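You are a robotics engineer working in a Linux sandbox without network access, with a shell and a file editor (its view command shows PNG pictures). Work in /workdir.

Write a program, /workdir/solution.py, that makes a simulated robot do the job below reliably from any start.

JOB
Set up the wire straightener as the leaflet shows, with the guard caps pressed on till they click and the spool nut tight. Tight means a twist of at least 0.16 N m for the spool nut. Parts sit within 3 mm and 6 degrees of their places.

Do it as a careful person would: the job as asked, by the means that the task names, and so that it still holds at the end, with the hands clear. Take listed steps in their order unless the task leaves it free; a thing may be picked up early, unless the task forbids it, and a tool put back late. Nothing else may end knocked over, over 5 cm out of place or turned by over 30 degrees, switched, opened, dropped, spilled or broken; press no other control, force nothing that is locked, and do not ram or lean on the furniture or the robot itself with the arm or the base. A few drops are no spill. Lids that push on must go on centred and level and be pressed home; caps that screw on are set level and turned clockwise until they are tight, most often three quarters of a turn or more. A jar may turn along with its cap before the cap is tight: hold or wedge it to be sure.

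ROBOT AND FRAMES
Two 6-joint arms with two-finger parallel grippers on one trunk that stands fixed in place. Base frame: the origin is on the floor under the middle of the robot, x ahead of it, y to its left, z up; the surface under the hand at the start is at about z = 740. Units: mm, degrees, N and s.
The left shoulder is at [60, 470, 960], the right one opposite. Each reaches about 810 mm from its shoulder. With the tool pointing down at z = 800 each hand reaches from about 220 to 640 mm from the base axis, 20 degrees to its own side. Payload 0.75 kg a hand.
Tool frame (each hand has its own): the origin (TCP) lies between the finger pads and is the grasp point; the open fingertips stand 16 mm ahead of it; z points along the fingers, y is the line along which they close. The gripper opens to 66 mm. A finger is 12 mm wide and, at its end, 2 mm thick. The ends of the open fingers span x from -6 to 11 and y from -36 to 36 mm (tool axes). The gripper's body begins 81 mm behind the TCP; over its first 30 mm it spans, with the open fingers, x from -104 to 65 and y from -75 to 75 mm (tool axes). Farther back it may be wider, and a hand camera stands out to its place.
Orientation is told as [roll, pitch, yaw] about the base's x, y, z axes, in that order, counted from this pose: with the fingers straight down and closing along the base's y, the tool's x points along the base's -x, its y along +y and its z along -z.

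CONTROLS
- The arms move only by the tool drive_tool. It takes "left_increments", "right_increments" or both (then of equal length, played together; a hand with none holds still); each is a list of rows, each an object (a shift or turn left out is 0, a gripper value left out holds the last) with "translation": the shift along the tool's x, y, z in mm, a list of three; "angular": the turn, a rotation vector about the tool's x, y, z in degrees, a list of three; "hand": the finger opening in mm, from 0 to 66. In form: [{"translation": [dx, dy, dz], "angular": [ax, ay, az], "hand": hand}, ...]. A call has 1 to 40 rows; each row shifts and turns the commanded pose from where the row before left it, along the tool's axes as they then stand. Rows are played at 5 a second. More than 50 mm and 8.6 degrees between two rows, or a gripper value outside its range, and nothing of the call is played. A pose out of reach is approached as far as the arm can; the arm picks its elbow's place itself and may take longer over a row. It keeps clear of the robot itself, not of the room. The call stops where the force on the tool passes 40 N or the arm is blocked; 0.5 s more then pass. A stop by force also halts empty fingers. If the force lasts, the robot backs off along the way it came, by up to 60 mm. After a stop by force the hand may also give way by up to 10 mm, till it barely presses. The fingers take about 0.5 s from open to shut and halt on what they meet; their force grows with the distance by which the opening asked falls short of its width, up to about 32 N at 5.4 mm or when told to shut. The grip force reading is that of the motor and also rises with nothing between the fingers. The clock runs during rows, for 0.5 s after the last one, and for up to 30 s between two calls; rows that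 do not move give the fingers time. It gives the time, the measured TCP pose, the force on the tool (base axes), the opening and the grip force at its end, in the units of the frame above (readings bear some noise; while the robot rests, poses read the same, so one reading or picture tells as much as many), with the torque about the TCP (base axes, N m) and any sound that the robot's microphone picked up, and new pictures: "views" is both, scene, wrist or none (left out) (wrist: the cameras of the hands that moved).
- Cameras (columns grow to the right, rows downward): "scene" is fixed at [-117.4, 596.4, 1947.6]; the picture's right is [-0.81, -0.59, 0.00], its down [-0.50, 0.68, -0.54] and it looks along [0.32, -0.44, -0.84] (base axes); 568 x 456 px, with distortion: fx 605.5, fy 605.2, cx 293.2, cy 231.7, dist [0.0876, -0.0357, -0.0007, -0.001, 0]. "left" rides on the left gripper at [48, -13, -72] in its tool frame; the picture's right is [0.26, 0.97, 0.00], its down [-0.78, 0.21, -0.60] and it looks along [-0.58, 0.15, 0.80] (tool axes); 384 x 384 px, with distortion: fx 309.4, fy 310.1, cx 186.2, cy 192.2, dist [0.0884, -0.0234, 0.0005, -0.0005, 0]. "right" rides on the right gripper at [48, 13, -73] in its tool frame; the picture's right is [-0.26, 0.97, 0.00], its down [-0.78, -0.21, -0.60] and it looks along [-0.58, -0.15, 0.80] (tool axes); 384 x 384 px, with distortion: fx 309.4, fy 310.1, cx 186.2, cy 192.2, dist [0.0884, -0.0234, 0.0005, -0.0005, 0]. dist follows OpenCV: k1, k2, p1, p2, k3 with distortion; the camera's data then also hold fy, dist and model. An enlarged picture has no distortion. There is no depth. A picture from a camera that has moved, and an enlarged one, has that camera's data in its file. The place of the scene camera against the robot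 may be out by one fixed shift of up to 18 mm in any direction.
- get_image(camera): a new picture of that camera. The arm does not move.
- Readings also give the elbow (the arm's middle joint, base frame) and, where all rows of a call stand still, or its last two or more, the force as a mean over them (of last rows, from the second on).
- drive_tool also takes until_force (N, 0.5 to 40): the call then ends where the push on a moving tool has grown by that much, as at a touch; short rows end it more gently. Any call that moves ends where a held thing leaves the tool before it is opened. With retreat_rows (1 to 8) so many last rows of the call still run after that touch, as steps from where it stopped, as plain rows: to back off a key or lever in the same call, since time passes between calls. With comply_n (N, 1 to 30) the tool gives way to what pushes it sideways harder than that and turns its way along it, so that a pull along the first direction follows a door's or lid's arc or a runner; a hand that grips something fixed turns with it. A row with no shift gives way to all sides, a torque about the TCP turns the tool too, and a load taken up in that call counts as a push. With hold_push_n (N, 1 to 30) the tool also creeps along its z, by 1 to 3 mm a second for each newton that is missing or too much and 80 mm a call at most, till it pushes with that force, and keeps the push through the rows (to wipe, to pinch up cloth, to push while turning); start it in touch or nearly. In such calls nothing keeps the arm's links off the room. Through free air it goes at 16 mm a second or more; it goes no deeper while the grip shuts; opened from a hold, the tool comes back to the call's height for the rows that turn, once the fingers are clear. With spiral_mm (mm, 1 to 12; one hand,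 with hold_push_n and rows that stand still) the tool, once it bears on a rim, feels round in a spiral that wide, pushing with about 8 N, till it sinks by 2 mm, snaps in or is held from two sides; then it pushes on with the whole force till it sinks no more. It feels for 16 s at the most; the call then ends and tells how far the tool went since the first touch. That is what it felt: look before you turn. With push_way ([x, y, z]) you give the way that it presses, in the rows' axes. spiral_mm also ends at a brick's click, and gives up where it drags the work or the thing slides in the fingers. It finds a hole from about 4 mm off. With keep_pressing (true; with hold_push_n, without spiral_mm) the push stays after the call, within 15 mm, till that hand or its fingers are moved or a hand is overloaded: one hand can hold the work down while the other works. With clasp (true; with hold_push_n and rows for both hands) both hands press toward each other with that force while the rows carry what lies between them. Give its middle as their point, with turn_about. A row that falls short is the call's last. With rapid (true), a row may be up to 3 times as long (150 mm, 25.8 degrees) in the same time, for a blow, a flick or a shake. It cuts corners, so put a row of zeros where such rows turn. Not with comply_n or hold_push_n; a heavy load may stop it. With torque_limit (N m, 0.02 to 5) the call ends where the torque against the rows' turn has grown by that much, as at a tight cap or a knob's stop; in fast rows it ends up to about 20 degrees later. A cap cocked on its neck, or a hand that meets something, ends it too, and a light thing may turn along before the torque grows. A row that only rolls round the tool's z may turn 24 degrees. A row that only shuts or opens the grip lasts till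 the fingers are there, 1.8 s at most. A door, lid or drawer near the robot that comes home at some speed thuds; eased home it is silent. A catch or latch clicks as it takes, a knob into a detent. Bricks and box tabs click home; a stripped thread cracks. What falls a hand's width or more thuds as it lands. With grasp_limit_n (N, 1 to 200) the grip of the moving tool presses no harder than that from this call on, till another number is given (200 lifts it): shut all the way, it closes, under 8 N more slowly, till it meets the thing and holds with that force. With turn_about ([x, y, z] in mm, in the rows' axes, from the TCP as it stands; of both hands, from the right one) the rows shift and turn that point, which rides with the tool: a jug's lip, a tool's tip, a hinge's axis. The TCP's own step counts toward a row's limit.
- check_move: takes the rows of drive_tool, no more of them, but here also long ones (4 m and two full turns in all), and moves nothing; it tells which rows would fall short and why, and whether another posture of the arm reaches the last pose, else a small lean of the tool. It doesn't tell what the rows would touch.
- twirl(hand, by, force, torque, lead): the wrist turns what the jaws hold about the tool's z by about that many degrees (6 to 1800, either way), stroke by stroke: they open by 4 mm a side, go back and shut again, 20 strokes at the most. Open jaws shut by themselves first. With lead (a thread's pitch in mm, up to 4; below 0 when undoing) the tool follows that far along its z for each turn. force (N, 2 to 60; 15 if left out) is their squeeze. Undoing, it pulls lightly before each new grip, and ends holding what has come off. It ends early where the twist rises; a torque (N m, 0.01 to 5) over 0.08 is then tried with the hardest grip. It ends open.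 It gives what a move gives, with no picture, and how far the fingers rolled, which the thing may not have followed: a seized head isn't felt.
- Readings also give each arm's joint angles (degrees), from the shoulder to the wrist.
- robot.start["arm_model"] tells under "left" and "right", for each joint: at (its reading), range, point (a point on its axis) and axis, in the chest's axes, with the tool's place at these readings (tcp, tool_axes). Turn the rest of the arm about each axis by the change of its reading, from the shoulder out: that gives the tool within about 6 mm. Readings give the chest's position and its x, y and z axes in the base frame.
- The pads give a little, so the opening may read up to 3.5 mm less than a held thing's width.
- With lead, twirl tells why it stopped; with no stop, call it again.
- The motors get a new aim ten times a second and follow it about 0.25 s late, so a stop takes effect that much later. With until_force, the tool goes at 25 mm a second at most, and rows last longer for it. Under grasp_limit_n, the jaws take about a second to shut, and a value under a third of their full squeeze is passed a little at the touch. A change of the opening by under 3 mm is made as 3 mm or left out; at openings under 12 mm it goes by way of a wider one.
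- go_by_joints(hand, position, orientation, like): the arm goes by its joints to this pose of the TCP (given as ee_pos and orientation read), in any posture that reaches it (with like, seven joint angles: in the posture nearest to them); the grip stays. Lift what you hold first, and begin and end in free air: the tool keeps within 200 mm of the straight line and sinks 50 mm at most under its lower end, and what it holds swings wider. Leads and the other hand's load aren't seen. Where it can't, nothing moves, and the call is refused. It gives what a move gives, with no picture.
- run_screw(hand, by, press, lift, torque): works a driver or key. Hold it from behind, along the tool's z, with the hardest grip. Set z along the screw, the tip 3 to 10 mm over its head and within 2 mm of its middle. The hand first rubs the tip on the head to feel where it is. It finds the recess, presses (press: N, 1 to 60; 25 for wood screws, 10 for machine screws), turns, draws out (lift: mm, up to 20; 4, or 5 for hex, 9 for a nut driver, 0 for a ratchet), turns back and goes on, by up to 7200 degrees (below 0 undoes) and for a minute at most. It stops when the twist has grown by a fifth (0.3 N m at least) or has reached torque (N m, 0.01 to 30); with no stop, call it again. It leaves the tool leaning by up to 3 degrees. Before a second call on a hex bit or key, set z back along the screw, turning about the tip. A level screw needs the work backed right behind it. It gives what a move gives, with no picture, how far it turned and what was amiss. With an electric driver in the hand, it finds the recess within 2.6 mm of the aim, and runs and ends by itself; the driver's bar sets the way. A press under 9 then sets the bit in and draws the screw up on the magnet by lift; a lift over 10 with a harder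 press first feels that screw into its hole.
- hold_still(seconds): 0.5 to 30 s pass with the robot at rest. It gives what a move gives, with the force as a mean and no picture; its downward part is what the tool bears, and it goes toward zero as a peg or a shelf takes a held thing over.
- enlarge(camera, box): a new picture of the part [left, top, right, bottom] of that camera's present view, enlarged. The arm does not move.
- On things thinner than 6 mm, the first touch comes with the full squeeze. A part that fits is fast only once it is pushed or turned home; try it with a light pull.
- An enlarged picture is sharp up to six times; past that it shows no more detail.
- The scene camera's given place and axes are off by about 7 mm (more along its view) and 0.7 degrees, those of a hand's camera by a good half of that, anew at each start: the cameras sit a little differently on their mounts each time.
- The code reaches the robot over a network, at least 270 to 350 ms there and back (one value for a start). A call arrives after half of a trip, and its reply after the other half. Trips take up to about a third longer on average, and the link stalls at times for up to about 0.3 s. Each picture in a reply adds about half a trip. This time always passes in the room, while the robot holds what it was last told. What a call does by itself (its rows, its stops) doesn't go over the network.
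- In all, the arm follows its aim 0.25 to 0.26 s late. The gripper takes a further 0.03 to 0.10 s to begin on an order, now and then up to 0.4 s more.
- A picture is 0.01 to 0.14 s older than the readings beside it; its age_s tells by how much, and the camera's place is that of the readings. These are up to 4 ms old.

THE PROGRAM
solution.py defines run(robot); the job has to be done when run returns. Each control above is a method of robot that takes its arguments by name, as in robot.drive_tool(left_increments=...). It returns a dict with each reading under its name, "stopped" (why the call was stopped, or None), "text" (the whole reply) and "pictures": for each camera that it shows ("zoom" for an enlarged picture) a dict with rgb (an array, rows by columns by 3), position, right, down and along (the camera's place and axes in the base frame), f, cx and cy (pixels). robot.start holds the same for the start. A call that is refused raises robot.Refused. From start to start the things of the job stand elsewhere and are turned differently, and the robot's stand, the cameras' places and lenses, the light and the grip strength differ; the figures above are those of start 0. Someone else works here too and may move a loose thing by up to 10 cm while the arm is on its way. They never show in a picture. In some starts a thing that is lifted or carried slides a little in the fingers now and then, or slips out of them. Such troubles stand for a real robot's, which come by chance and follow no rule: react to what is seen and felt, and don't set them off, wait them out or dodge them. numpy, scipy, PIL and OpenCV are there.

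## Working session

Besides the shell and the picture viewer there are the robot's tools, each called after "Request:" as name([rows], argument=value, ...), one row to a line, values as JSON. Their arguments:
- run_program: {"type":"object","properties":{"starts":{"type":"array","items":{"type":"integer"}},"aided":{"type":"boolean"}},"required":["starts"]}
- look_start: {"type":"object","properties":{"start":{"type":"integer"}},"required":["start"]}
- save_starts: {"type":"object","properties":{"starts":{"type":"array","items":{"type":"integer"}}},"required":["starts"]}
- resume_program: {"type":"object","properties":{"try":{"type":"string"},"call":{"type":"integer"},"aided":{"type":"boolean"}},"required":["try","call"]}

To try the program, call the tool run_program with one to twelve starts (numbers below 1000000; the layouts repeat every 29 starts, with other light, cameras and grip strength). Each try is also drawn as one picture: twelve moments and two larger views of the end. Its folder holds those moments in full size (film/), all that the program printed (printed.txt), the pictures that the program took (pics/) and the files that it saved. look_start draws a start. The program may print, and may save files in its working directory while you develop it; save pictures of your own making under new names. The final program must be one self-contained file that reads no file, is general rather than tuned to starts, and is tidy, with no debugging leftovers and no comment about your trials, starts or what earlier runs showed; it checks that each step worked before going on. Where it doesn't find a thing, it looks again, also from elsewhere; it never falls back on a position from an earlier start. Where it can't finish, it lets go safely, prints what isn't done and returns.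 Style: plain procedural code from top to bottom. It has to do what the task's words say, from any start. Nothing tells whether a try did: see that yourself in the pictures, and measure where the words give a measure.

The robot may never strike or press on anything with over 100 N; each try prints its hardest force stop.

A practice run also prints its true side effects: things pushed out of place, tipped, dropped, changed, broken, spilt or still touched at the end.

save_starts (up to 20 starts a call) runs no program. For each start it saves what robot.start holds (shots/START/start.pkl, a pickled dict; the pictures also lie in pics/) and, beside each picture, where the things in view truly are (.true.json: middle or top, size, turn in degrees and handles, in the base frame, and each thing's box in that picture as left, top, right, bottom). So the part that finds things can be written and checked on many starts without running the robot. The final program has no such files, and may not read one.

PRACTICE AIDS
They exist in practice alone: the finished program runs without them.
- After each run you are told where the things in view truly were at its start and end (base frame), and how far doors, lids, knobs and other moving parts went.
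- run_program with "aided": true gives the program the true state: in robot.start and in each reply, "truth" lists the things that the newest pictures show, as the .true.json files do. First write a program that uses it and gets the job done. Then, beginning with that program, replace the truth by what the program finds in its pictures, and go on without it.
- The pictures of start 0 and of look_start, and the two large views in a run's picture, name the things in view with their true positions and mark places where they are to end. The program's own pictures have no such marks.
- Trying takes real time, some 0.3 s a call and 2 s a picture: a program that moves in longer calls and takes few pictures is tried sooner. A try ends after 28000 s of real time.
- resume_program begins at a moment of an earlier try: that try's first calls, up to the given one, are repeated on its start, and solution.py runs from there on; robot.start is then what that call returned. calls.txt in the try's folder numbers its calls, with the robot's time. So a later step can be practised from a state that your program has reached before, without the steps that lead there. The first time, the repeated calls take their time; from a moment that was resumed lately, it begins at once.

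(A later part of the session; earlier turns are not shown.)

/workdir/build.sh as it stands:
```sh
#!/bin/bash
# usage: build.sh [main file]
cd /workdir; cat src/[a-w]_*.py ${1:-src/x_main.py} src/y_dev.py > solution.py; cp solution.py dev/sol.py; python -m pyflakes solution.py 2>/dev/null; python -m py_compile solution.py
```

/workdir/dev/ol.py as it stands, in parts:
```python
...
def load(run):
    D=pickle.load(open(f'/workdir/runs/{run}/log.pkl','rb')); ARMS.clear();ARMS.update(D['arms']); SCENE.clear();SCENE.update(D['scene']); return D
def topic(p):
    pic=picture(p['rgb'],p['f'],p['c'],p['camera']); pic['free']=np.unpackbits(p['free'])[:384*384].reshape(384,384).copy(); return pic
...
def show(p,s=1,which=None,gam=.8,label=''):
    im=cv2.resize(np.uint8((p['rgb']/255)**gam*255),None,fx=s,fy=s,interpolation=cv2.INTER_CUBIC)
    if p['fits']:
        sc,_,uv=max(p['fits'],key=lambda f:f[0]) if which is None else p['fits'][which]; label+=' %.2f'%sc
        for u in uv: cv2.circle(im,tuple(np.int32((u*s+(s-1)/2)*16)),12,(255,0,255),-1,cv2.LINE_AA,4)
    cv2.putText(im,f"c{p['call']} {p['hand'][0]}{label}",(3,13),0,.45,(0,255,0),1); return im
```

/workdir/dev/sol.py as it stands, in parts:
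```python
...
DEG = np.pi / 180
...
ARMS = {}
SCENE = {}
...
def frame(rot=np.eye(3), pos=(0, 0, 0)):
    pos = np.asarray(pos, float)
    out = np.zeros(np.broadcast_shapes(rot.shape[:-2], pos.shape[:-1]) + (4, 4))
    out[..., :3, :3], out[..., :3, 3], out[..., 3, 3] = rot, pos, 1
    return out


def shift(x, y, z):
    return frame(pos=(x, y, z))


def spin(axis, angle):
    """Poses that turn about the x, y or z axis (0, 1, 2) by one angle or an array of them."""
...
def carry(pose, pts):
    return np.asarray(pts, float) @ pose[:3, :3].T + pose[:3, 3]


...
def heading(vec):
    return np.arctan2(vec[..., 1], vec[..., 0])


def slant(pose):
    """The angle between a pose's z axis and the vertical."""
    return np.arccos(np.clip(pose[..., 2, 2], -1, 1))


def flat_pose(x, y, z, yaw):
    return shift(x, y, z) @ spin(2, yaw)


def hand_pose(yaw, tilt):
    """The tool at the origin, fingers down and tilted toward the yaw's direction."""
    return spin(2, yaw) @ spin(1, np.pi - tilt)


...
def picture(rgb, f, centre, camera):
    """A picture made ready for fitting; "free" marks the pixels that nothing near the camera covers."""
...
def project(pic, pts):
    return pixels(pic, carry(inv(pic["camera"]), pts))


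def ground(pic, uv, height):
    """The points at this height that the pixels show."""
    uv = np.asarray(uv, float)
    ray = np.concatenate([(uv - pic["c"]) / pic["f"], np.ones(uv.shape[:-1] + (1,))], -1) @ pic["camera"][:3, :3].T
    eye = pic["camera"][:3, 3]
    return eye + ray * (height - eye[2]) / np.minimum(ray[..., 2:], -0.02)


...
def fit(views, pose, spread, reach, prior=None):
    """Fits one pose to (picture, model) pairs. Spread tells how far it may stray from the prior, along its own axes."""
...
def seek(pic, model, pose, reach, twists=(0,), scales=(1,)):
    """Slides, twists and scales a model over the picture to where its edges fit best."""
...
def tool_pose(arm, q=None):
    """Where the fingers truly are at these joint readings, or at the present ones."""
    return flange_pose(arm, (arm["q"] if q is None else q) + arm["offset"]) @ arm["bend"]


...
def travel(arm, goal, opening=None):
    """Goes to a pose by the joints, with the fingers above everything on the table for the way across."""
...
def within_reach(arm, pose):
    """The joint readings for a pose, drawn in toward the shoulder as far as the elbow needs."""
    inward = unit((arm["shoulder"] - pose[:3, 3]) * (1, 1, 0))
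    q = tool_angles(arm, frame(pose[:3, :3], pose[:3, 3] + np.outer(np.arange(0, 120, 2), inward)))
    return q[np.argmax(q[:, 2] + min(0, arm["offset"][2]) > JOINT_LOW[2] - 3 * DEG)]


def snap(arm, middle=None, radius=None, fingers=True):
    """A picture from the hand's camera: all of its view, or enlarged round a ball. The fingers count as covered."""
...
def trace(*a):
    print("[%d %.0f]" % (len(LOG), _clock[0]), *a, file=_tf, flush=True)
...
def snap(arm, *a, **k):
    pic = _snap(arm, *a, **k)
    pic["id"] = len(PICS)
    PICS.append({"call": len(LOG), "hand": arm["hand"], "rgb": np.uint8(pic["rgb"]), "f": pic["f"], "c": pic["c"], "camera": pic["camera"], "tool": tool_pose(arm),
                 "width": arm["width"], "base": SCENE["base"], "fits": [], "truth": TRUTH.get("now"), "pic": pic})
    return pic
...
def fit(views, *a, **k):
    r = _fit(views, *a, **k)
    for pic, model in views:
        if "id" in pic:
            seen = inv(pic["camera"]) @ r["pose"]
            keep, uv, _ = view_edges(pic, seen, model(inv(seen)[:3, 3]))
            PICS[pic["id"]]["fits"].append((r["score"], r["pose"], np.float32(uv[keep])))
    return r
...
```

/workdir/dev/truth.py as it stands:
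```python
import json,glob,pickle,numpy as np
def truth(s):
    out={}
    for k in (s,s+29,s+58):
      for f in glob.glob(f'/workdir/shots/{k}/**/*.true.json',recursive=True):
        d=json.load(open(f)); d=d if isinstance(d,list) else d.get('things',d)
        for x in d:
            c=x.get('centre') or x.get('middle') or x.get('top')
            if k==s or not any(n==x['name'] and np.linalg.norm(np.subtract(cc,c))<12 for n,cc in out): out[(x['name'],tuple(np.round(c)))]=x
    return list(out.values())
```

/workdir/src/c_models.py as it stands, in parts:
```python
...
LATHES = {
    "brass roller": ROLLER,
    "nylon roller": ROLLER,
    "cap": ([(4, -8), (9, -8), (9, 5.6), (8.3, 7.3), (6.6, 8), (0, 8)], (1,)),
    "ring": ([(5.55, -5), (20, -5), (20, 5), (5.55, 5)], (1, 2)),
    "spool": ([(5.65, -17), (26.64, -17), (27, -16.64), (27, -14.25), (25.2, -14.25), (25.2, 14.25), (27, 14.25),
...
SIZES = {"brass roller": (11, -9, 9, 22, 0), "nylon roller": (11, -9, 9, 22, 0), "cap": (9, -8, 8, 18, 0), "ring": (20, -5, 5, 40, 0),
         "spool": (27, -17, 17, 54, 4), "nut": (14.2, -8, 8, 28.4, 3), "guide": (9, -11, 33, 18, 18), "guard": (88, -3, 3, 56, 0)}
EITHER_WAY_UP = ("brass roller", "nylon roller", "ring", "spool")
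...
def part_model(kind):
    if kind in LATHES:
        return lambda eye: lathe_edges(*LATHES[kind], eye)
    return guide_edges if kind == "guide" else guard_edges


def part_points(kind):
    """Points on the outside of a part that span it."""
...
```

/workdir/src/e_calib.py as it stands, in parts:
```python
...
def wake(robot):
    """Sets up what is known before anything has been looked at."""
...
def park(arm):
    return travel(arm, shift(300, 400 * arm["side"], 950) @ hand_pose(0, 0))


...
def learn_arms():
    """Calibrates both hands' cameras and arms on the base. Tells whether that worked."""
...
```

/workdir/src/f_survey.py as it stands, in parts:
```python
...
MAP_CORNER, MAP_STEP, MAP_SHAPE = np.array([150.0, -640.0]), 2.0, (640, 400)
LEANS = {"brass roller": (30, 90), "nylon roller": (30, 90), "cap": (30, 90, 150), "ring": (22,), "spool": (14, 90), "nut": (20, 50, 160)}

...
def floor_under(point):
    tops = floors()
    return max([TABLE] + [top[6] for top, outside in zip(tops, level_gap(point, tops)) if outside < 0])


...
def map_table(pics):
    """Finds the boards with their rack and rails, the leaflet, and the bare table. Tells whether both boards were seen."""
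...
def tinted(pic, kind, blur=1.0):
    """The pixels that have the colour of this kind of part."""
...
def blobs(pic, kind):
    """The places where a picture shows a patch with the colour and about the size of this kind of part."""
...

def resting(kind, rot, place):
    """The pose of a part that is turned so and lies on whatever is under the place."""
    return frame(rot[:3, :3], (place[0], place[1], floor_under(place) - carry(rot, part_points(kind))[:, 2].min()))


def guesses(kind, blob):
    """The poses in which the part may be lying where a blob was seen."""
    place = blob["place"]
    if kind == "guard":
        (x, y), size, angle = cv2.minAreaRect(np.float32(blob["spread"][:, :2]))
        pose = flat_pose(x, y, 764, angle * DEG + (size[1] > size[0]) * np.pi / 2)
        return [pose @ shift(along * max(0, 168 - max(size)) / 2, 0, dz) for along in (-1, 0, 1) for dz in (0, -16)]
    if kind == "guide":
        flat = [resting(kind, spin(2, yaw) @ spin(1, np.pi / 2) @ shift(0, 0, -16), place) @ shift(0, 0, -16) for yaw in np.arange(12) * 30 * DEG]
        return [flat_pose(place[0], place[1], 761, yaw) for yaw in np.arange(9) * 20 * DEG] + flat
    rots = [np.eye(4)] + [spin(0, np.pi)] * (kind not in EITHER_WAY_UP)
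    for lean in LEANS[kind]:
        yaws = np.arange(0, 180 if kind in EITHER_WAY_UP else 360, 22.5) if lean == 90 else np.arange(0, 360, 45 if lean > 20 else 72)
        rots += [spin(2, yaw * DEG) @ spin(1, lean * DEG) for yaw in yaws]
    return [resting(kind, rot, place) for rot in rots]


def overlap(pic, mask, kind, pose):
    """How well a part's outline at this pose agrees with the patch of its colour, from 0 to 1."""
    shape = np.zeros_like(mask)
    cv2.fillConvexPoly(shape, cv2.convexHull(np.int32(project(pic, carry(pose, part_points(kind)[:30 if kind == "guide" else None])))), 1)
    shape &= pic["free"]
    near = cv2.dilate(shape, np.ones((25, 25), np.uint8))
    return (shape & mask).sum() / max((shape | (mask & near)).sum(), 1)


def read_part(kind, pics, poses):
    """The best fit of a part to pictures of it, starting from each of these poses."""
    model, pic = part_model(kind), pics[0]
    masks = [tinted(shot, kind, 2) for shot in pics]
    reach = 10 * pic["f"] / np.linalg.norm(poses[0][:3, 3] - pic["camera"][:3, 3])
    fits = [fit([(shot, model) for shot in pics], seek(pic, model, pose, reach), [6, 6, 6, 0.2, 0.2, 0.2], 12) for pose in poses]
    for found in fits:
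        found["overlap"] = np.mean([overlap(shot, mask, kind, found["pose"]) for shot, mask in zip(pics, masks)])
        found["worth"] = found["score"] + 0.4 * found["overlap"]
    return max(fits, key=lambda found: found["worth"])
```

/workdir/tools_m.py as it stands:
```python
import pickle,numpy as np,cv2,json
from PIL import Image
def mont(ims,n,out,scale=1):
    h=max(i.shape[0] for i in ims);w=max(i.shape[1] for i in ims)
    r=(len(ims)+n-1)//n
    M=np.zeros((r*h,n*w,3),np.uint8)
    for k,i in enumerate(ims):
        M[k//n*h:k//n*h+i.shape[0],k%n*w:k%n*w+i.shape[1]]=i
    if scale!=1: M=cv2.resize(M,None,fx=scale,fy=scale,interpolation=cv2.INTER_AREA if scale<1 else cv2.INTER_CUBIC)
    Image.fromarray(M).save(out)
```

```bash
cd /workdir; python - <<'E'
import re
s=open('src/f_survey.py').read()
i=s.index('def resting(')
s=s[:i]+'''def resting(kind, rot, place):
    """The pose of a part that is turned so and lies on whatever is under the place."""
    return frame(rot[:3, :3], (place[0], place[1], floor_under(place) - carry(rot, part_points(kind))[:, 2].min()))


def guesses(kind, blob):
    """The poses in which the part may be lying where a blob was seen, the usual one first."""
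    place = blob["place"]
    if kind == "guard":
        (x, y), size, angle = cv2.minAreaRect(np.float32(blob["spread"][:, :2]))
        pose = flat_pose(x, y, 764, angle * DEG + (size[1] > size[0]) * np.pi / 2)
        return [pose @ shift(along * max(0, 168 - max(size)) / 2, 0, dz) for dz in (0, -16) for along in (0, -1, 1)]
    if kind == "guide":
        flat = [resting(kind, spin(2, yaw) @ spin(1, np.pi / 2), place) @ shift(0, 0, -14) for yaw in np.arange(12) * 30 * DEG]
        return [flat_pose(place[0], place[1], 762, yaw) for yaw in np.arange(90, 270, 20) * DEG] + flat
    rots = [np.eye(4)] + [spin(0, np.pi)] * (kind not in EITHER_WAY_UP)
    for lean in LEANS[kind]:
        yaws = np.arange(0, 180 if kind in EITHER_WAY_UP else 360, 22.5) if lean == 90 else np.arange(0, 360, 45 if lean > 20 else 72)
        rots += [spin(2, yaw * DEG) @ spin(1, lean * DEG) for yaw in yaws]
    return [resting(kind, rot, place) for rot in rots]


def overlap(pic, mask, kind, pose):
    """How well a part's outline at this pose agrees with the patch of its colour, from 0 to 1."""
    shape = np.zeros_like(mask)
    cv2.fillConvexPoly(shape, cv2.convexHull(np.int32(project(pic, carry(pose, part_points(kind)[:30 if kind == "guide" else None])))), 1)
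    shape &= pic["free"]
    near = cv2.dilate(shape, np.ones((25, 25), np.uint8))
    return (shape & mask).sum() / max((shape | (mask & near)).sum(), 1)


def read_part(kind, pic, poses):
    """The best fit of a part to a picture of it, starting from each of these poses."""
    model, mask = part_model(kind), tinted(pic, kind, 2)
    reach = 10 * pic["f"] / np.linalg.norm(poses[0][:3, 3] - pic["camera"][:3, 3])
    fits = []
    for pose in poses:
        found = fit([(pic, model)], seek(pic, model, pose, reach), [6, 6, 6, 0.2, 0.2, 0.2], 12)
        found.update(kind=kind, seat=None, worth=found["score"] + 0.4 * overlap(pic, mask, kind, found["pose"]))
        fits.append(found)
        if found["worth"] > 1.2:
            break
    return max(fits, key=lambda found: found["worth"])


def middle(part):
    return carry(part["pose"], (0, 0, 16 * (part["kind"] == "guide")))


def scan(arm, kinds):
    """Looks for parts of these kinds from where the hand is, notes the new ones, and gives the picture."""
    view = snap(arm)
    for kind in kinds:
        for blob in blobs(view, kind):
            uv = project(view, blob["place"])
            near = [part for part in SCENE["parts"] if cv2.pointPolygonTest(
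                cv2.convexHull(np.float32(project(view, carry(part["pose"], part_points(part["kind"]))))), tuple(uv), True) > -4]
            if any(part["worth"] > 1.1 for part in near) or not (blob["whole"] or kind == "guard"):
                continue
            pic = snap(arm, blob["place"], 105 if kind == "guard" else SIZES[kind][0] + 20)
            found = max((read_part(alike, pic, guesses(alike, blob)) for alike in (BRASS if kind in BRASS else [kind])), key=lambda found: found["worth"])
            trace("scan", pic["id"], kind, found["kind"], np.round(middle(found)), round(slant(found["pose"]) / DEG), "%.2f %.2f" % (found["score"], found["worth"]))
            if found["worth"] > max([0.85] + [part["worth"] for part in near]):
                SCENE["parts"] = [part for part in SCENE["parts"] if not any(part is other for other in near)] + [found]
    return view


def survey():
    """Maps the table and notes the parts on it. Tells whether the map is complete."""
    pics = []
    for arm in ARMS.values():
        for x, y, tilt in ((330, 380, -15), (470, 380, -15), (470, 180, -15), (330, 180, -15), (280, 40, -15), (400, 0, 0)):
            travel(arm, tool_pose(arm, within_reach(arm, shift(x, y * arm["side"], 1000) @ hand_pose(0, tilt * DEG))), 66)
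            pics.append(scan(arm, [kind for kind in STOCK if kind != "nut"]))
        park(arm)
    return map_table(pics)
'''
s=s.replace('LEANS = {','STOCK = {"spool": 1, "guard": 1, "ring": 1, "guide": 2, "nut": 1, "brass roller": 3, "nylon roller": 2, "cap": 2}\nBRASS = ("brass roller", "nut")\nLEANS = {')
open('src/f_survey.py','w').write(s)
E
cat > tmp/m1.py <<'E'
def run(robot):
    wake(robot)
    ok = learn_arms()
    trace("ok", ok, SCENE["base"][:3, 3], heading(SCENE["base"][:, 0]) / DEG)
    trace("survey", survey())
    for p in SCENE["parts"]: trace("part", p["kind"], np.round(middle(p)), round(slant(p["pose"]) / DEG), round(p["worth"], 2))
E
./build.sh tmp/m1.py
```

```text
(no output)
```

Request:
run_program(starts=[23,17,8,25,6,2])

```text
start 23: the program ran to its end; ended at 279 s after 127 calls; force stops 0; side effects: none; picture: runs/011_start23/film.png
truly, at the start (base frame, mm): straightener base middle [492.0, -56.0, 779.0], turned -42.0 degrees; brake ring middle [506.0, 290.0, 754.0], turned 174.0 degrees; wire spool middle [616.0, 242.0, 763.0], turned 104.0 degrees; brass roller middle [432.0, -237.0, 749.0], turned 10.0 degrees; nylon roller middle [361.0, -369.0, 749.0], turned -63.0 degrees; brass roller middle [482.0, -300.0, 758.0], turned 67.0 degrees; nylon roller middle [523.0, -229.0, 750.0], turned -180.0 degrees; brass roller middle [482.0, -510.0, 750.0], turned -180.0 degrees; roller guard middle [575.0, -370.0, 764.0], turned -90.0 degrees; wire guide middle [404.0, 246.0, 773.0], turned -98.0 degrees; wire guide middle [395.0, 182.0, 773.0], turned -98.0 degrees; spool nut middle [377.0, 399.0, 751.0], turned 76.0 degrees; guard cap middle [501.0, 134.0, 757.0], turned 108.0 degrees; guard cap middle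 [445.0, 257.0, 757.0], turned 108.0 degrees; spool board middle [481.0, 256.0, 751.0], turned -98.0 degrees; roller board middle [495.0, -370.0, 750.0], turned -90.0 degrees
truly, at the end (base frame, mm): straightener base middle [492.0, -56.0, 779.0], turned -42.0 degrees; brake ring middle [506.0, 290.0, 754.0], turned 174.0 degrees; wire spool middle [616.0, 242.0, 763.0], turned 104.0 degrees; brass roller middle [432.0, -237.0, 749.0], turned 10.0 degrees; nylon roller middle [361.0, -369.0, 749.0], turned -63.0 degrees; brass roller middle [482.0, -300.0, 758.0], turned 67.0 degrees; nylon roller middle [523.0, -229.0, 750.0], turned -180.0 degrees; brass roller middle [482.0, -510.0, 750.0], turned -180.0 degrees; roller guard middle [575.0, -370.0, 764.0], turned -90.0 degrees; wire guide middle [404.0, 246.0, 773.0], turned -98.0 degrees; wire guide middle [395.0, 182.0, 773.0], turned -98.0 degrees; spool nut middle [377.0, 399.0, 751.0], turned 76.0 degrees; guard cap middle [501.0, 134.0, 757.0], turned 108.0 degrees; guard cap middle [445.0, 257.0, 757.0], turned 108.0 degrees; roller board middle [495.0, -370.0, 750.0], turned -90.0 degrees; spool board middle [481.0, 256.0, 751.0], turned -98.0 degrees

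start 17: the program ran to its end; ended at 303 s after 132 calls; force stops 0; side effects: none; picture: runs/011_start17/film.png
truly, at the start (base frame, mm): straightener base middle [550.0, -26.0, 779.0], turned 11.0 degrees; brake ring middle [709.0, 429.0, 752.0], turned 123.0 degrees; wire spool middle [580.0, 259.0, 766.0], turned 20.0 degrees; brass roller middle [534.0, -213.0, 758.0], turned -59.0 degrees; nylon roller middle [674.0, -201.0, 758.0], turned -3.0 degrees; brass roller middle [597.0, -176.0, 750.0], turned 9.0 degrees; nylon roller middle [460.0, -439.0, 749.0], turned -158.0 degrees; brass roller middle [503.0, -402.0, 758.0], turned 89.0 degrees; roller guard middle [675.0, -320.0, 764.0], turned -90.0 degrees; wire guide middle [515.0, 289.0, 773.0], turned -87.0 degrees; wire guide middle [519.0, 225.0, 773.0], turned -87.0 degrees; spool nut middle [492.0, 178.0, 751.0], turned 168.0 degrees; guard cap middle [477.0, 459.0, 748.0], turned -153.0 degrees; guard cap middle [601.0, 464.0, 748.0], turned 15.0 degrees; roller board middle [595.0, -320.0, 750.0], turned -90.0 degrees; spool board middle [589.0, 313.0, 751.0], turned -87.0 degrees
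truly, at the end (base frame, mm): straightener base middle [550.0, -26.0, 779.0], turned 11.0 degrees; brake ring middle [709.0, 429.0, 752.0], turned 123.0 degrees; wire spool middle [580.0, 259.0, 766.0], turned 20.0 degrees; brass roller middle [534.0, -213.0, 758.0], turned -59.0 degrees; nylon roller middle [674.0, -201.0, 758.0], turned -3.0 degrees; brass roller middle [597.0, -176.0, 750.0], turned 9.0 degrees; nylon roller middle [460.0, -439.0, 749.0], turned -158.0 degrees; brass roller middle [503.0, -402.0, 758.0], turned 89.0 degrees; roller guard middle [675.0, -320.0, 764.0], turned -90.0 degrees; wire guide middle [515.0, 289.0, 773.0], turned -87.0 degrees; wire guide middle [519.0, 225.0, 773.0], turned -87.0 degrees; spool nut middle [492.0, 178.0, 751.0], turned 168.0 degrees; guard cap middle [477.0, 459.0, 748.0], turned -153.0 degrees; guard cap middle [601.0, 464.0, 748.0], turned 15.0 degrees; spool board middle [589.0, 313.0, 751.0], turned -87.0 degrees; roller board middle [595.0, -320.0, 750.0], turned -90.0 degrees

start 8: the program ran to its end; ended at 269 s after 126 calls; force stops 0; side effects: none; picture: runs/011_start8/film.png
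truly, at the start (base frame, mm): straightener base middle [398.0, -4.0, 779.0], turned -73.0 degrees; brake ring middle [520.0, 271.0, 752.0], turned -21.0 degrees; brass roller middle [333.0, -182.0, 750.0], turned -180.0 degrees; nylon roller middle [375.0, -399.0, 758.0], turned -45.0 degrees; brass roller middle [379.0, -255.0, 758.0], turned 113.0 degrees; nylon roller middle [322.0, -452.0, 753.0], turned -147.0 degrees; brass roller middle [349.0, -354.0, 758.0], turned 111.0 degrees; roller guard middle [475.0, -320.0, 764.0], turned -90.0 degrees; wire guide middle [320.0, 290.0, 773.0], turned -90.0 degrees; wire guide middle [320.0, 225.0, 773.0], turned -90.0 degrees; spool nut middle [428.0, 320.0, 757.0], turned -74.0 degrees; guard cap middle [425.0, 162.0, 748.0], turned 114.0 degrees; guard cap middle [428.0, 445.0, 748.0], turned -88.0 degrees; roller board middle [395.0, -320.0, 750.0], turned -90.0 degrees; spool board middle [395.0, 310.0, 751.0], turned -90.0 degrees
truly, at the end (base frame, mm): straightener base middle [398.0, -4.0, 779.0], turned -73.0 degrees; brake ring middle [520.0, 271.0, 752.0], turned -21.0 degrees; wire spool middle [307.0, 428.0, 766.0], turned 117.0 degrees; brass roller middle [333.0, -182.0, 750.0], turned -180.0 degrees; nylon roller middle [375.0, -399.0, 758.0], turned -45.0 degrees; brass roller middle [379.0, -255.0, 758.0], turned 113.0 degrees; nylon roller middle [322.0, -452.0, 753.0], turned -147.0 degrees; brass roller middle [349.0, -354.0, 758.0], turned 111.0 degrees; roller guard middle [475.0, -320.0, 764.0], turned -90.0 degrees; wire guide middle [320.0, 290.0, 773.0], turned -90.0 degrees; wire guide middle [320.0, 225.0, 773.0], turned -90.0 degrees; spool nut middle [428.0, 320.0, 757.0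], turned -74.0 degrees; guard cap middle [425.0, 162.0, 748.0], turned 114.0 degrees; guard cap middle [428.0, 445.0, 748.0], turned -88.0 degrees; spool board middle [395.0, 310.0, 751.0], turned -90.0 degrees; roller board middle [395.0, -320.0, 750.0], turned -90.0 degrees

start 25: the program ran to its end; ended at 288 s after 127 calls; force stops 0; side effects: none; picture: runs/011_start25/film.png
truly, at the start (base frame, mm): straightener base middle [477.0, 35.0, 779.0], turned -169.0 degrees; brake ring middle [444.0, 442.0, 751.0], turned 91.0 degrees; wire spool middle [599.0, 365.0, 766.0], turned 150.0 degrees; brass roller middle [459.0, -292.0, 758.0], turned -19.0 degrees; nylon roller middle [485.0, -394.0, 758.0], turned 84.0 degrees; brass roller middle [468.0, -191.0, 749.0], turned 59.0 degrees; nylon roller middle [349.0, -352.0, 750.0], turned 82.0 degrees; brass roller middle [570.0, -220.0, 758.0], turned -176.0 degrees; roller guard middle [568.0, -331.0, 764.0], turned -89.0 degrees; wire guide middle [420.0, 290.0, 773.0], turned -90.0 degrees; wire guide middle [420.0, 225.0, 773.0], turned -90.0 degrees; spool nut middle [493.0, 294.0, 757.0], turned 30.0 degrees; guard cap middle [403.0, 181.0, 749.0], turned 2.0 degrees; guard cap middle [580.0, 177.0, 748.0], turned -44.0 degrees; roller board middle [488.0, -332.0, 750.0], turned -89.0 degrees; spool board middle [495.0, 310.0, 751.0], turned -90.0 degrees
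truly, at the end (base frame, mm): straightener base middle [477.0, 35.0, 779.0], turned -169.0 degrees; brake ring middle [444.0, 442.0, 751.0], turned 91.0 degrees; wire spool middle [599.0, 365.0, 766.0], turned 150.0 degrees; brass roller middle [459.0, -292.0, 758.0], turned -19.0 degrees; nylon roller middle [485.0, -394.0, 758.0], turned 84.0 degrees; brass roller middle [468.0, -191.0, 749.0], turned 59.0 degrees; nylon roller middle [349.0, -352.0, 750.0], turned 82.0 degrees; brass roller middle [570.0, -220.0, 758.0], turned -176.0 degrees; roller guard middle [568.0, -331.0, 764.0], turned -89.0 degrees; wire guide middle [420.0, 290.0, 773.0], turned -90.0 degrees; wire guide middle [420.0, 225.0, 773.0], turned -90.0 degrees; spool nut middle [493.0, 294.0, 757.0], turned 30.0 degrees; guard cap middle [403.0, 181.0, 749.0], turned 2.0 degrees; guard cap middle [580.0, 177.0, 748.0], turned -44.0 degrees; roller board middle [488.0, -332.0, 750.0], turned -89.0 degrees; spool board middle [495.0, 310.0, 751.0], turned -90.0 degrees

start 6: the program ran to its end; ended at 256 s after 121 calls; force stops 0; side effects: none; picture: runs/011_start6/film.png
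truly, at the start (base frame, mm): straightener base middle [504.0, 0.0, 779.0], turned -112.0 degrees; brake ring middle [518.0, 360.0, 754.0], turned -49.0 degrees; wire spool middle [600.0, 447.0, 762.0], turned 13.0 degrees; brass roller middle [538.0, -247.0, 758.0], turned 25.0 degrees; nylon roller middle [550.0, -453.0, 749.0], turned 6.0 degrees; brass roller middle [560.0, -337.0, 758.0], turned -22.0 degrees; nylon roller middle [479.0, -239.0, 758.0], turned 37.0 degrees; brass roller middle [689.0, -460.0, 750.0], turned -174.0 degrees; roller guard middle [675.0, -320.0, 764.0], turned -90.0 degrees; wire guide middle [520.0, 290.0, 773.0], turned -90.0 degrees; wire guide middle [520.0, 225.0, 773.0], turned -90.0 degrees; spool nut middle [685.0, 438.0, 752.0], turned 17.0 degrees; guard cap middle [647.0, 216.0, 757.0], turned 16.0 degrees; guard cap middle [462.0, 293.0, 748.0], turned -32.0 degrees; roller board middle [595.0, -320.0, 750.0], turned -90.0 degrees
truly, at the end (base frame, mm): straightener base middle [504.0, 0.0, 779.0], turned -112.0 degrees; brake ring middle [518.0, 360.0, 754.0], turned -49.0 degrees; wire spool middle [600.0, 447.0, 762.0], turned 13.0 degrees; brass roller middle [538.0, -247.0, 758.0], turned 25.0 degrees; nylon roller middle [550.0, -453.0, 749.0], turned 6.0 degrees; brass roller middle [560.0, -337.0, 758.0], turned -22.0 degrees; nylon roller middle [479.0, -239.0, 758.0], turned 37.0 degrees; brass roller middle [689.0, -460.0, 750.0], turned -174.0 degrees; roller guard middle [675.0, -320.0, 764.0], turned -90.0 degrees; wire guide middle [520.0, 290.0, 773.0], turned -90.0 degrees; wire guide middle [520.0, 225.0, 773.0], turned -90.0 degrees; spool nut middle [685.0, 438.0, 752.0], turned 17.0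 degrees; guard cap middle [647.0, 216.0, 757.0], turned 16.0 degrees; guard cap middle [462.0, 293.0, 748.0], turned -32.0 degrees; spool board middle [595.0, 310.0, 751.0], turned -90.0 degrees; roller board middle [595.0, -320.0, 750.0], turned -90.0 degrees

start 2: the program ran to its end; ended at 321 s after 138 calls; force stops 0; side effects: none; picture: runs/011_start2/film.png
truly, at the start (base frame, mm): straightener base middle [325.0, -7.0, 779.0], turned -102.0 degrees; brake ring middle [360.0, 424.0, 753.0], turned -9.0 degrees; wire spool middle [516.0, 422.0, 763.0], turned 176.0 degrees; brass roller middle [339.0, -331.0, 758.0], turned 29.0 degrees; nylon roller middle [451.0, -210.0, 758.0], turned 80.0 degrees; brass roller middle [400.0, -293.0, 758.0], turned 125.0 degrees; nylon roller middle [442.0, -470.0, 750.0], turned -4.0 degrees; brass roller middle [326.0, -283.0, 758.0], turned -88.0 degrees; roller guard middle [476.0, -326.0, 764.0], turned -89.0 degrees; wire guide middle [317.0, 277.0, 773.0], turned -85.0 degrees; wire guide middle [322.0, 212.0, 773.0], turned -85.0 degrees; spool nut middle [409.0, 354.0, 757.0], turned -174.0 degrees; guard cap middle [457.0, 302.0, 757.0], turned -9.0 degrees; guard cap middle [282.0, 303.0, 757.0], turned 150.0 degrees; spool board middle [390.0, 303.0, 751.0], turned -85.0 degrees; roller board middle [396.0, -327.0, 750.0], turned -89.0 degrees
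truly, at the end (base frame, mm): straightener base middle [325.0, -7.0, 779.0], turned -102.0 degrees; brake ring middle [360.0, 424.0, 753.0], turned -9.0 degrees; wire spool middle [516.0, 422.0, 763.0], turned 176.0 degrees; brass roller middle [339.0, -331.0, 758.0], turned 29.0 degrees; nylon roller middle [451.0, -210.0, 758.0], turned 80.0 degrees; brass roller middle [400.0, -293.0, 758.0], turned 125.0 degrees; nylon roller middle [442.0, -470.0, 750.0], turned -4.0 degrees; brass roller middle [326.0, -283.0, 758.0], turned -88.0 degrees; roller guard middle [476.0, -326.0, 764.0], turned -89.0 degrees; wire guide middle [317.0, 277.0, 773.0], turned -85.0 degrees; wire guide middle [322.0, 212.0, 773.0], turned -85.0 degrees; spool nut middle [409.0, 354.0, 757.0], turned -174.0 degrees; guard cap middle [457.0, 302.0, 757.0], turned -9.0 degrees; guard cap middle [282.0, 303.0, 757.0], turned 150.0 degrees; roller board middle [396.0, -327.0, 750.0], turned -89.0 degrees; spool board middle [390.0, 303.0, 751.0], turned -85.0 degrees
```

```bash
cd /workdir; tail -qn1 runs/011*/trace.txt | tr '\n' ' '; cat > dev/sv.py <<'E'
from ol import *
import glob,re
KIND={'brake ring':'ring','wire spool':'spool','roller guard':'guard','wire guide':'guide','spool nut':'nut','guard cap':'cap','brass roller':'brass roller','nylon roller':'nylon roller'}
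for r in sorted(glob.glob(f'/workdir/runs/{sys.argv[1]}_*')):
    s=int(r.split('start')[-1]); D=load(r.split('/')[-1]); T=[x for x in truth(s%29) if x['name'] in KIND]; used=set(); out=[]
    for x in T:
        c=[(np.linalg.norm(middle(p)-x['centre']),i) for i,p in enumerate(SCENE['parts']) if p['kind']==KIND[x['name']]]
        if not c or min(c)[0]>25: out.append(f"MISS {x['name']} {x['centre']}"); continue
        d,i=min(c); used.add(i); p=SCENE['parts'][i]; t=slant(p['pose'])/DEG; tt=x['tilt']
        if p['kind'] in EITHER_WAY_UP: t=min(t,180-t)
        out.append(f"{p['kind'][:4]}{p['worth']:.2f}"+(f"(d{d:.0f})" if d>10 else '')+(f"(t{t:.0f}/{tt})" if abs(t-tt)>6 else ''))
    out+=[f"FALSE {p['kind']} {np.round(middle(p))} {p['worth']:.2f}" for i,p in enumerate(SCENE['parts']) if i not in used]
    print(s,' '.join(out), 'scans',open(r+'/trace.txt').read().count('scan'))
E
./py dev/sv.py 011
```

```text
[132 303] real 635 [138 321] real 691 [127 279] real 595 [127 287] real 616 [121 256] real 557 [126 269] real 567 17 ring1.27 spoo1.15 bras1.17 nylo1.10 bras1.16 nylo1.07 bras1.18 guar1.31 guid1.31 guid1.20 nut1.21 cap1.06(d13) cap1.02 FALSE cap [519. 201. 740.] 0.91 FALSE cap [905. 209. 754.] 0.87 scans 58
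2 ring1.28 spoo1.15 bras1.17 nylo1.08(t6/0) bras1.19 nylo1.10 bras1.14 guar1.32 guid1.30 guid1.22 nut1.20 cap1.07(t65/0) MISS guard cap [282.0, 303.0, 757.0] scans 62
23 ring1.25 spoo1.19 bras1.13(t11/0) nylo1.15(t10/0) bras1.13 nylo1.11 bras1.25 guar1.31 guid1.20 guid1.21 nut1.15 cap1.00 cap1.08 scans 53
25 ring1.26(d10) spoo1.14(d11) bras1.16 nylo1.10 bras1.16 nylo1.07 bras1.19 guar1.32 guid1.20 guid1.24 nut1.19 cap0.98(d11) cap0.98(d12) scans 53
6 ring1.25 spoo1.13 bras1.17 nylo1.02 bras1.16 nylo1.10 bras1.24 guar1.28 guid1.32 guid1.22 nut1.16(d11) cap1.11 cap1.01 FALSE cap [522. 198. 752.] 0.90 scans 47
8 ring1.26 bras1.14 nylo1.12 bras1.17 nylo1.02 bras1.22(t10/0) guar1.22 guid1.25 guid1.19 nut1.21 cap1.15(t1/180) cap1.02 MISS wire spool [307.0, 428.0, 766.0] FALSE cap [896. 178. 744.] 0.94 scans 44
```

```bash
cd /workdir; cat > tmp/p.py <<'E'
from ol import *
import re
ims=[]
for s in (2,8,23,25,17):
    D=load(f'011_start{s}'); n=0
    for l in open(f'runs/011_start{s}/trace.txt'):
        m=re.search(r'scan (\d+) (cap) .*\] (\d+) ([\d.]+) ([\d.]+)',l)
        if m and (float(m[5])>0.9 or s==2) and n<(10 if s==2 else 6): n+=1; ims.append(cv2.resize(show(D['pics'][int(m[1])],1,label=f' s{s} t{m[3]} w{m[5]}',gam=.55),(250,250),interpolation=cv2.INTER_AREA))
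mont(ims[:30],6,'tmp/a.png')
E
./py tmp/p.py; grep -c . runs/011_start8/trace.txt; grep "scan.* spool" runs/011_start8/trace.txt | head -20
```

```text
94
[59 111] scan 25 spool spool [304. 410. 766.] 88 0.35 0.47
[118 239] scan 72 spool spool [630. -72. 766.] 17 0.35 0.49
[119 239] scan 73 spool spool [ 686. -225.  756.] 8 0.34 0.55
```

View /workdir/tmp/a.png

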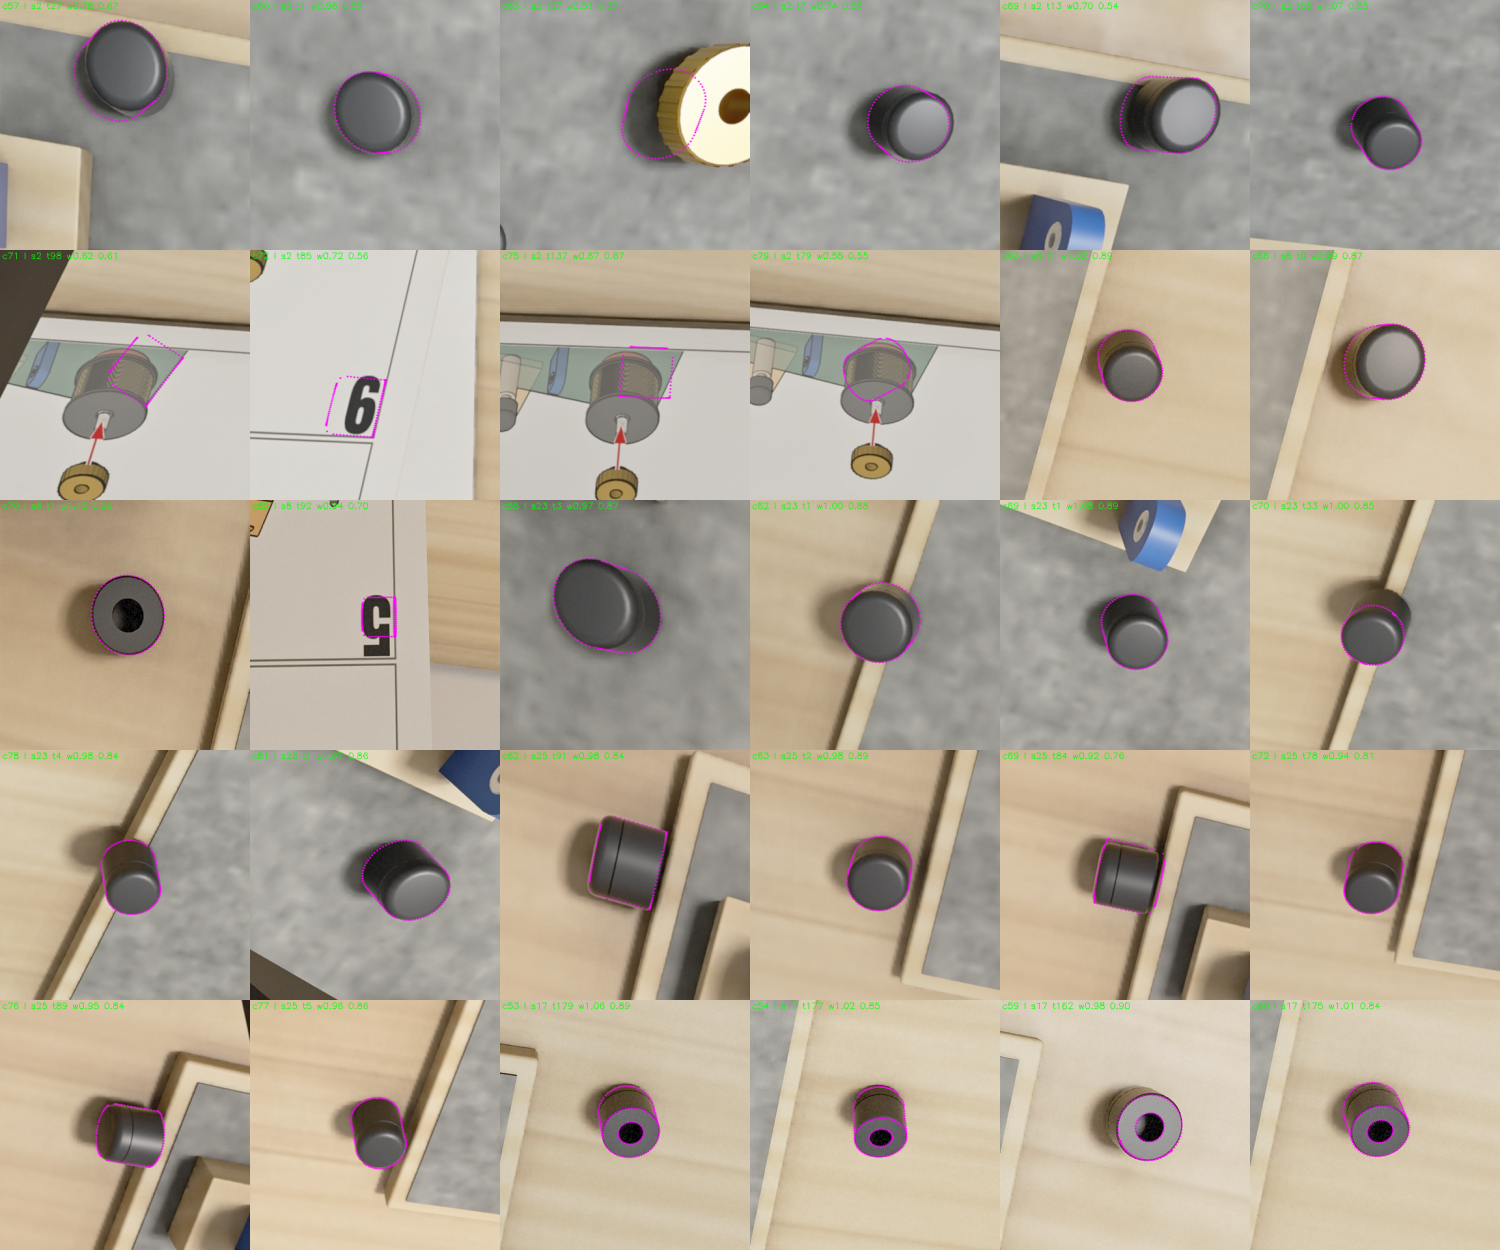

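```bash
cd /workdir; cat > dev/bench.py <<'E'
from ol import *
import re,glob
from multiprocessing import Pool
cv2.setNumThreads(1)
KIND={'brake ring':'ring','wire spool':'spool','roller guard':'guard','wire guide':'guide','spool nut':'nut','guard cap':'cap','brass roller':'brass roller','nylon roller':'nylon roller'}
def job(s):
    D=load(f'011_start{s}'); T=[x for x in truth(s) if x['name'] in KIND]; out=[]
    for l in open(f'runs/011_start{s}/trace.txt'):
        m=re.search(r'scan (\d+) (cap|nylon roller|brass roller|ring|spool) ',l)
        if not m: continue
        pic=topic(D['pics'][int(m[1])]); kind=m[2]; place=ground(pic,(191.5,191.5),770 if kind=='spool' else 757)
        d,x=min(((np.linalg.norm((place-x['centre'])[:2]),x) for x in T),key=lambda t:t[0]); tk=KIND[x['name']]
        if tk=='nut' and kind=='brass roller': kind='nut'
        tilt=x['tilt'] if d<16 and tk==kind else None
        if tilt is None and (abs(place[1])<100 or place[0]>760): continue
        model, mask = part_model(kind), tinted(pic, kind, 2); fits=[]; t=time.time()
        for pose in guesses(kind,{'place':place}):
            reach=10*pic['f']/np.linalg.norm(pose[:3,3]-pic['camera'][:3,3])
            level=np.abs(pose[2,:3]).max()>.999
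            f=fit([(pic,model)],seek(pic,model,pose,reach),np.r_[6,6,6,0.012+0.2*np.abs(pose[2,:3]) if level else [.2]*3],12)
            fits.append((f['score'],overlap(pic,mask,kind,f['pose']),f['count'],level,slant(f['pose'])/DEG))
        out.append((s,int(m[1]),kind,tilt,np.array(fits),time.time()-t))
    return out
if __name__=='__main__':
    R=sum(Pool(2).map(job,(23,17,8,25,6,2)),[]); pickle.dump(R,open('tmp/bench.pkl','wb'))
E
./build.sh tmp/m1.py; time ./py dev/bench.py; cat > tmp/p.py <<'E'
from ol import *
R=pickle.load(open('tmp/bench.pkl','rb')); print(len(R),np.mean([r[5] for r in R]))
def ev(a,b,c,pr=False):
    bad=[];W={}
    for s,i,k,t,F,_ in R:
        w=F[:,0]+a*F[:,1]+b*np.log(np.maximum(F[:,2],1)/100)+c*F[:,3]; j=w.argmax(); tt=F[j,4]
        if k in EITHER_WAY_UP: tt=min(tt,180-tt)
        W.setdefault((k,t is not None),[]).append(w[j])
        if t is not None and abs(tt-t)>6: bad.append((s,i,k[:4],t,round(tt)))
    if pr:
        print(bad)
        for k in sorted(W): print(k,len(W[k]),np.percentile(W[k],[0,10,50,90,100]))
    return len(bad)
for a in (0,.2,.4):
  for b in (0,.1,.2,.3): print(a,b,[ev(a,b,c) for c in (0,.03,.06,.1,.15)])
ev(.2,.2,.06,True)
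E
./py tmp/p.py
```

```text
196 2.449412133012499
0 0 [14, 11, 8, 5, 4]
0 0.1 [12, 11, 8, 6, 5]
0 0.2 [11, 9, 6, 5, 3]
0 0.3 [11, 9, 6, 5, 3]
0.2 0 [16, 11, 9, 5, 4]
0.2 0.1 [14, 11, 9, 7, 5]
0.2 0.2 [12, 9, 8, 5, 3]
0.2 0.3 [12, 9, 8, 6, 3]
0.4 0 [17, 12, 10, 6, 5]
0.4 0.1 [16, 11, 10, 7, 5]
0.4 0.2 [14, 9, 8, 5, 3]
0.4 0.3 [12, 10, 8, 5, 3]
[(23, 29, 'cap', 0, 18), (23, 55, 'nylo', 0, 10), (8, 31, 'cap', 0, 180), (8, 49, 'bras', 0, 10), (2, 26, 'cap', 0, 31), (2, 28, 'cap', 0, 27), (2, 35, 'cap', 0, 90), (2, 58, 'nylo', 0, 7)]
('brass roller', False) 2 [0.24 0.27 0.4  0.53 0.57]
('brass roller', True) 20 [1.05 1.1  1.18 1.22 1.26]
('cap', False) 76 [0.1  0.21 0.41 0.62 0.88]
('cap', True) 31 [0.51 0.74 0.91 1.02 1.08]
('nut', False) 1 [0.38 0.38 0.38 0.38 0.38]
('nut', True) 5 [1.01 1.03 1.08 1.1  1.11]
('nylon roller', False) 13 [-0.12  0.01  0.26  0.43  0.47]
('nylon roller', True) 22 [1.   1.03 1.12 1.16 1.18]
('ring', True) 6 [1.08 1.09 1.1  1.13 1.13]
('spool', False) 14 [0.13 0.14 0.2  0.35 0.36]
('spool', True) 6 [1.1  1.1  1.14 1.2  1.21]
real	4m27.066s
user	6m40.019s
sys	0m25.776s
```

```bash
cd /workdir; cat > tmp/p.py <<'E'
from ol import *
R=pickle.load(open('tmp/bench.pkl','rb'))
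for s,i,k,t,F,_ in R:
    if t is None: continue
    w=F[:,0]+.2*F[:,1]+.2*np.log(np.maximum(F[:,2],1)/100); L=F[:,3]>0; j=np.argmax(w-9*~L); m=np.argmax(w-9*L)
    if w[m]>w[j]+.03 or (5<t<85) or abs(F[j,4]-t)>6 and k=='cap': print(s,i,k[:4],t,'level %d %.2f %.2f'%(F[j,4],F[j,0],w[j]),'tilted %d %.2f %.2f'%(F[m,4],F[m,0],w[m]), 'first %.2f'%w[0])
ims=[]
for s,i in ((23,29),(23,55),(8,31),(8,49),(2,58)):
    D=load(f'011_start{s}'); ims.append(cv2.resize(show(D['pics'][i],1,gam=.6),(300,300),interpolation=cv2.INTER_AREA))
mont(ims,5,'tmp/a.png')
E
./py tmp/p.py
```

```text
23 22 nut 47 level 179 0.26 0.29 tilted 47 0.79 1.01 first 0.26
23 24 cap 0 level 0 0.81 0.79 tilted 2 0.86 0.86 first 0.79
23 26 spoo 13 level 0 0.42 0.54 tilted 13 0.88 1.15 first 0.54
23 29 cap 0 level 88 0.46 0.47 tilted 17 0.63 0.58 first 0.41
23 37 cap 0 level 0 0.78 0.79 tilted 0 0.81 0.82 first 0.79
23 55 nylo 0 level 0 0.76 0.99 tilted 10 0.84 1.10 first 0.99
17 27 ring 22 level 0 0.36 0.36 tilted 22 0.89 1.10 first 0.36
17 35 nut 47 level 179 0.36 0.46 tilted 48 0.84 1.07 first 0.44
8 31 cap 0 level 179 0.67 0.73 tilted 16 0.70 0.65 first 0.43
8 33 ring 23 level 1 0.36 0.41 tilted 24 0.88 1.10 first 0.41
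8 49 bras 0 level 0 0.83 1.12 tilted 10 0.89 1.19 first 1.12
8 50 nylo 31 level 0 0.42 0.47 tilted 31 0.86 1.08 first 0.47
25 21 spoo 0 level 89 0.37 0.43 tilted 0 0.88 1.12 first 0.28
25 22 ring 17 level 0 0.38 0.41 tilted 18 0.87 1.08 first 0.41
25 65 nylo 0 level 0 0.77 1.01 tilted 8 0.81 1.05 first 1.01
25 70 bras 0 level 1 0.77 1.04 tilted 4 0.81 1.08 first 1.04
6 21 spoo 13 level 87 0.38 0.45 tilted 12 0.87 1.11 first 0.29
6 60 nylo 0 level 0 0.63 0.85 tilted 1 0.76 1.00 first 0.85
2 22 spoo 13 level 88 0.39 0.48 tilted 13 0.84 1.10 first 0.28
2 23 ring 27 level 0 0.29 0.29 tilted 27 0.89 1.10 first 0.29
2 25 nut 0 level 1 0.83 1.03 tilted 2 0.87 1.07 first 1.03
2 26 cap 0 level 1 0.55 0.44 tilted 31 0.59 0.51 first 0.44
2 28 cap 0 level 1 0.68 0.62 tilted 26 0.77 0.74 first 0.62
2 31 cap 0 level 0 0.79 0.80 tilted 2 0.84 0.87 first 0.80
2 35 cap 0 level 89 0.48 0.48 tilted 31 0.50 0.41 first 0.38
2 58 nylo 0 level 0 0.72 0.93 tilted 6 0.81 1.03 first 0.93
```

View /workdir/tmp/a.png

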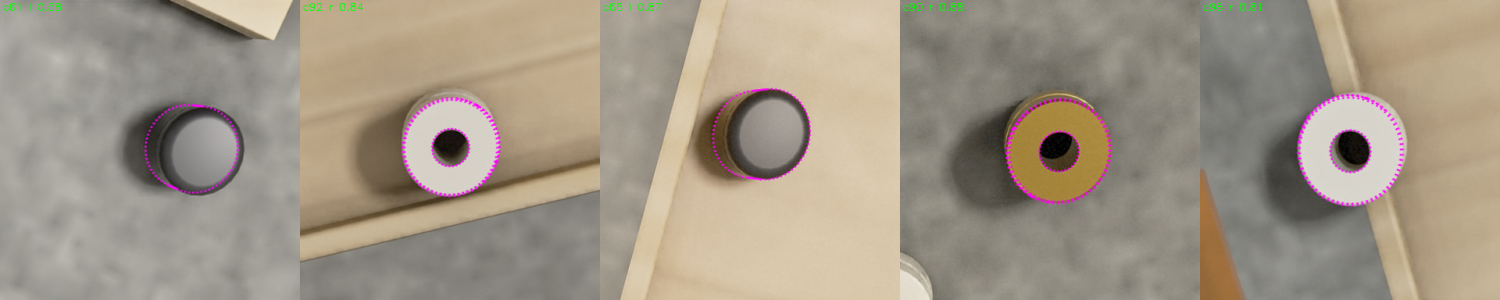

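```bash
cd /workdir; cat > tmp/p.py <<'E'
from ol import *
R=pickle.load(open('tmp/bench.pkl','rb'))
P=[]
for s in (23,17,8,25,6,2):
    D=load(f'011_start{s}')
    for r in R:
        if r[0]==s and r[2]=='cap' and r[3] in (0,180):
            pic=topic(D['pics'][r[1]]); P.append((pic,r[3],guesses('cap',{'place':ground(pic,(191.5,191.5),757)})[:2]))
for top,cre in ((6.6,(1,)),(6.6,(1,4)),(7.0,(1,4)),(6.3,(1,4))):
  for sc in ((1,),(.96,1,1.04)):
    LATHES['cap']=([(4, -8), (9, -8), (9, 5.6), (8.3, 7.3), (top, 8), (0, 8)],cre); model=part_model('cap'); o=[]
    for pic,t,G in P:
        F=[fit([(pic,model)],seek(pic,model,g,10*pic['f']/np.linalg.norm(g[:3,3]-pic['camera'][:3,3]),scales=sc),[6,6,6,.012,.012,.2],12) for g in G]
        w=[f['score']+.2*np.log(max(f['count'],1)/100) for f in F]; k=int(t>90); o.append((w[k],w[k]-w[1-k]))
    o=np.array(o); print(top,cre,sc,np.sort(o[:,0])[[0,1,2,4,8,15]],np.sort(o[:,1])[:5])
E
./py tmp/p.py
```

```text
6.6 (1,) (1,) [0.28 0.34 0.4  0.57 0.74 0.81] [-0.28  0.    0.09  0.11  0.12]
6.6 (1,) (0.96, 1, 1.04) [0.2  0.28 0.34 0.54 0.73 0.82] [-0.11 -0.06  0.    0.05  0.11]
6.6 (1, 4) (1,) [0.19 0.33 0.61 0.66 0.73 0.76] [-0.08  0.03  0.04  0.05  0.05]
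6.6 (1, 4) (0.96, 1, 1.04) [0.22 0.33 0.61 0.66 0.72 0.76] [-0.09  0.03  0.04  0.05  0.05]
7.0 (1, 4) (1,) [0.22 0.3  0.69 0.73 0.81 0.85] [-0.05  0.11  0.11  0.15  0.16]
7.0 (1, 4) (0.96, 1, 1.04) [0.28 0.3  0.57 0.72 0.8  0.84] [-0.11 -0.03  0.11  0.15  0.15]
6.3 (1, 4) (1,) [0.2  0.32 0.55 0.56 0.62 0.66] [-0.07 -0.05 -0.04 -0.04 -0.04]
6.3 (1, 4) (0.96, 1, 1.04) [0.34 0.34 0.56 0.57 0.62 0.66] [-0.04 -0.04 -0.04 -0.03 -0.03]
```

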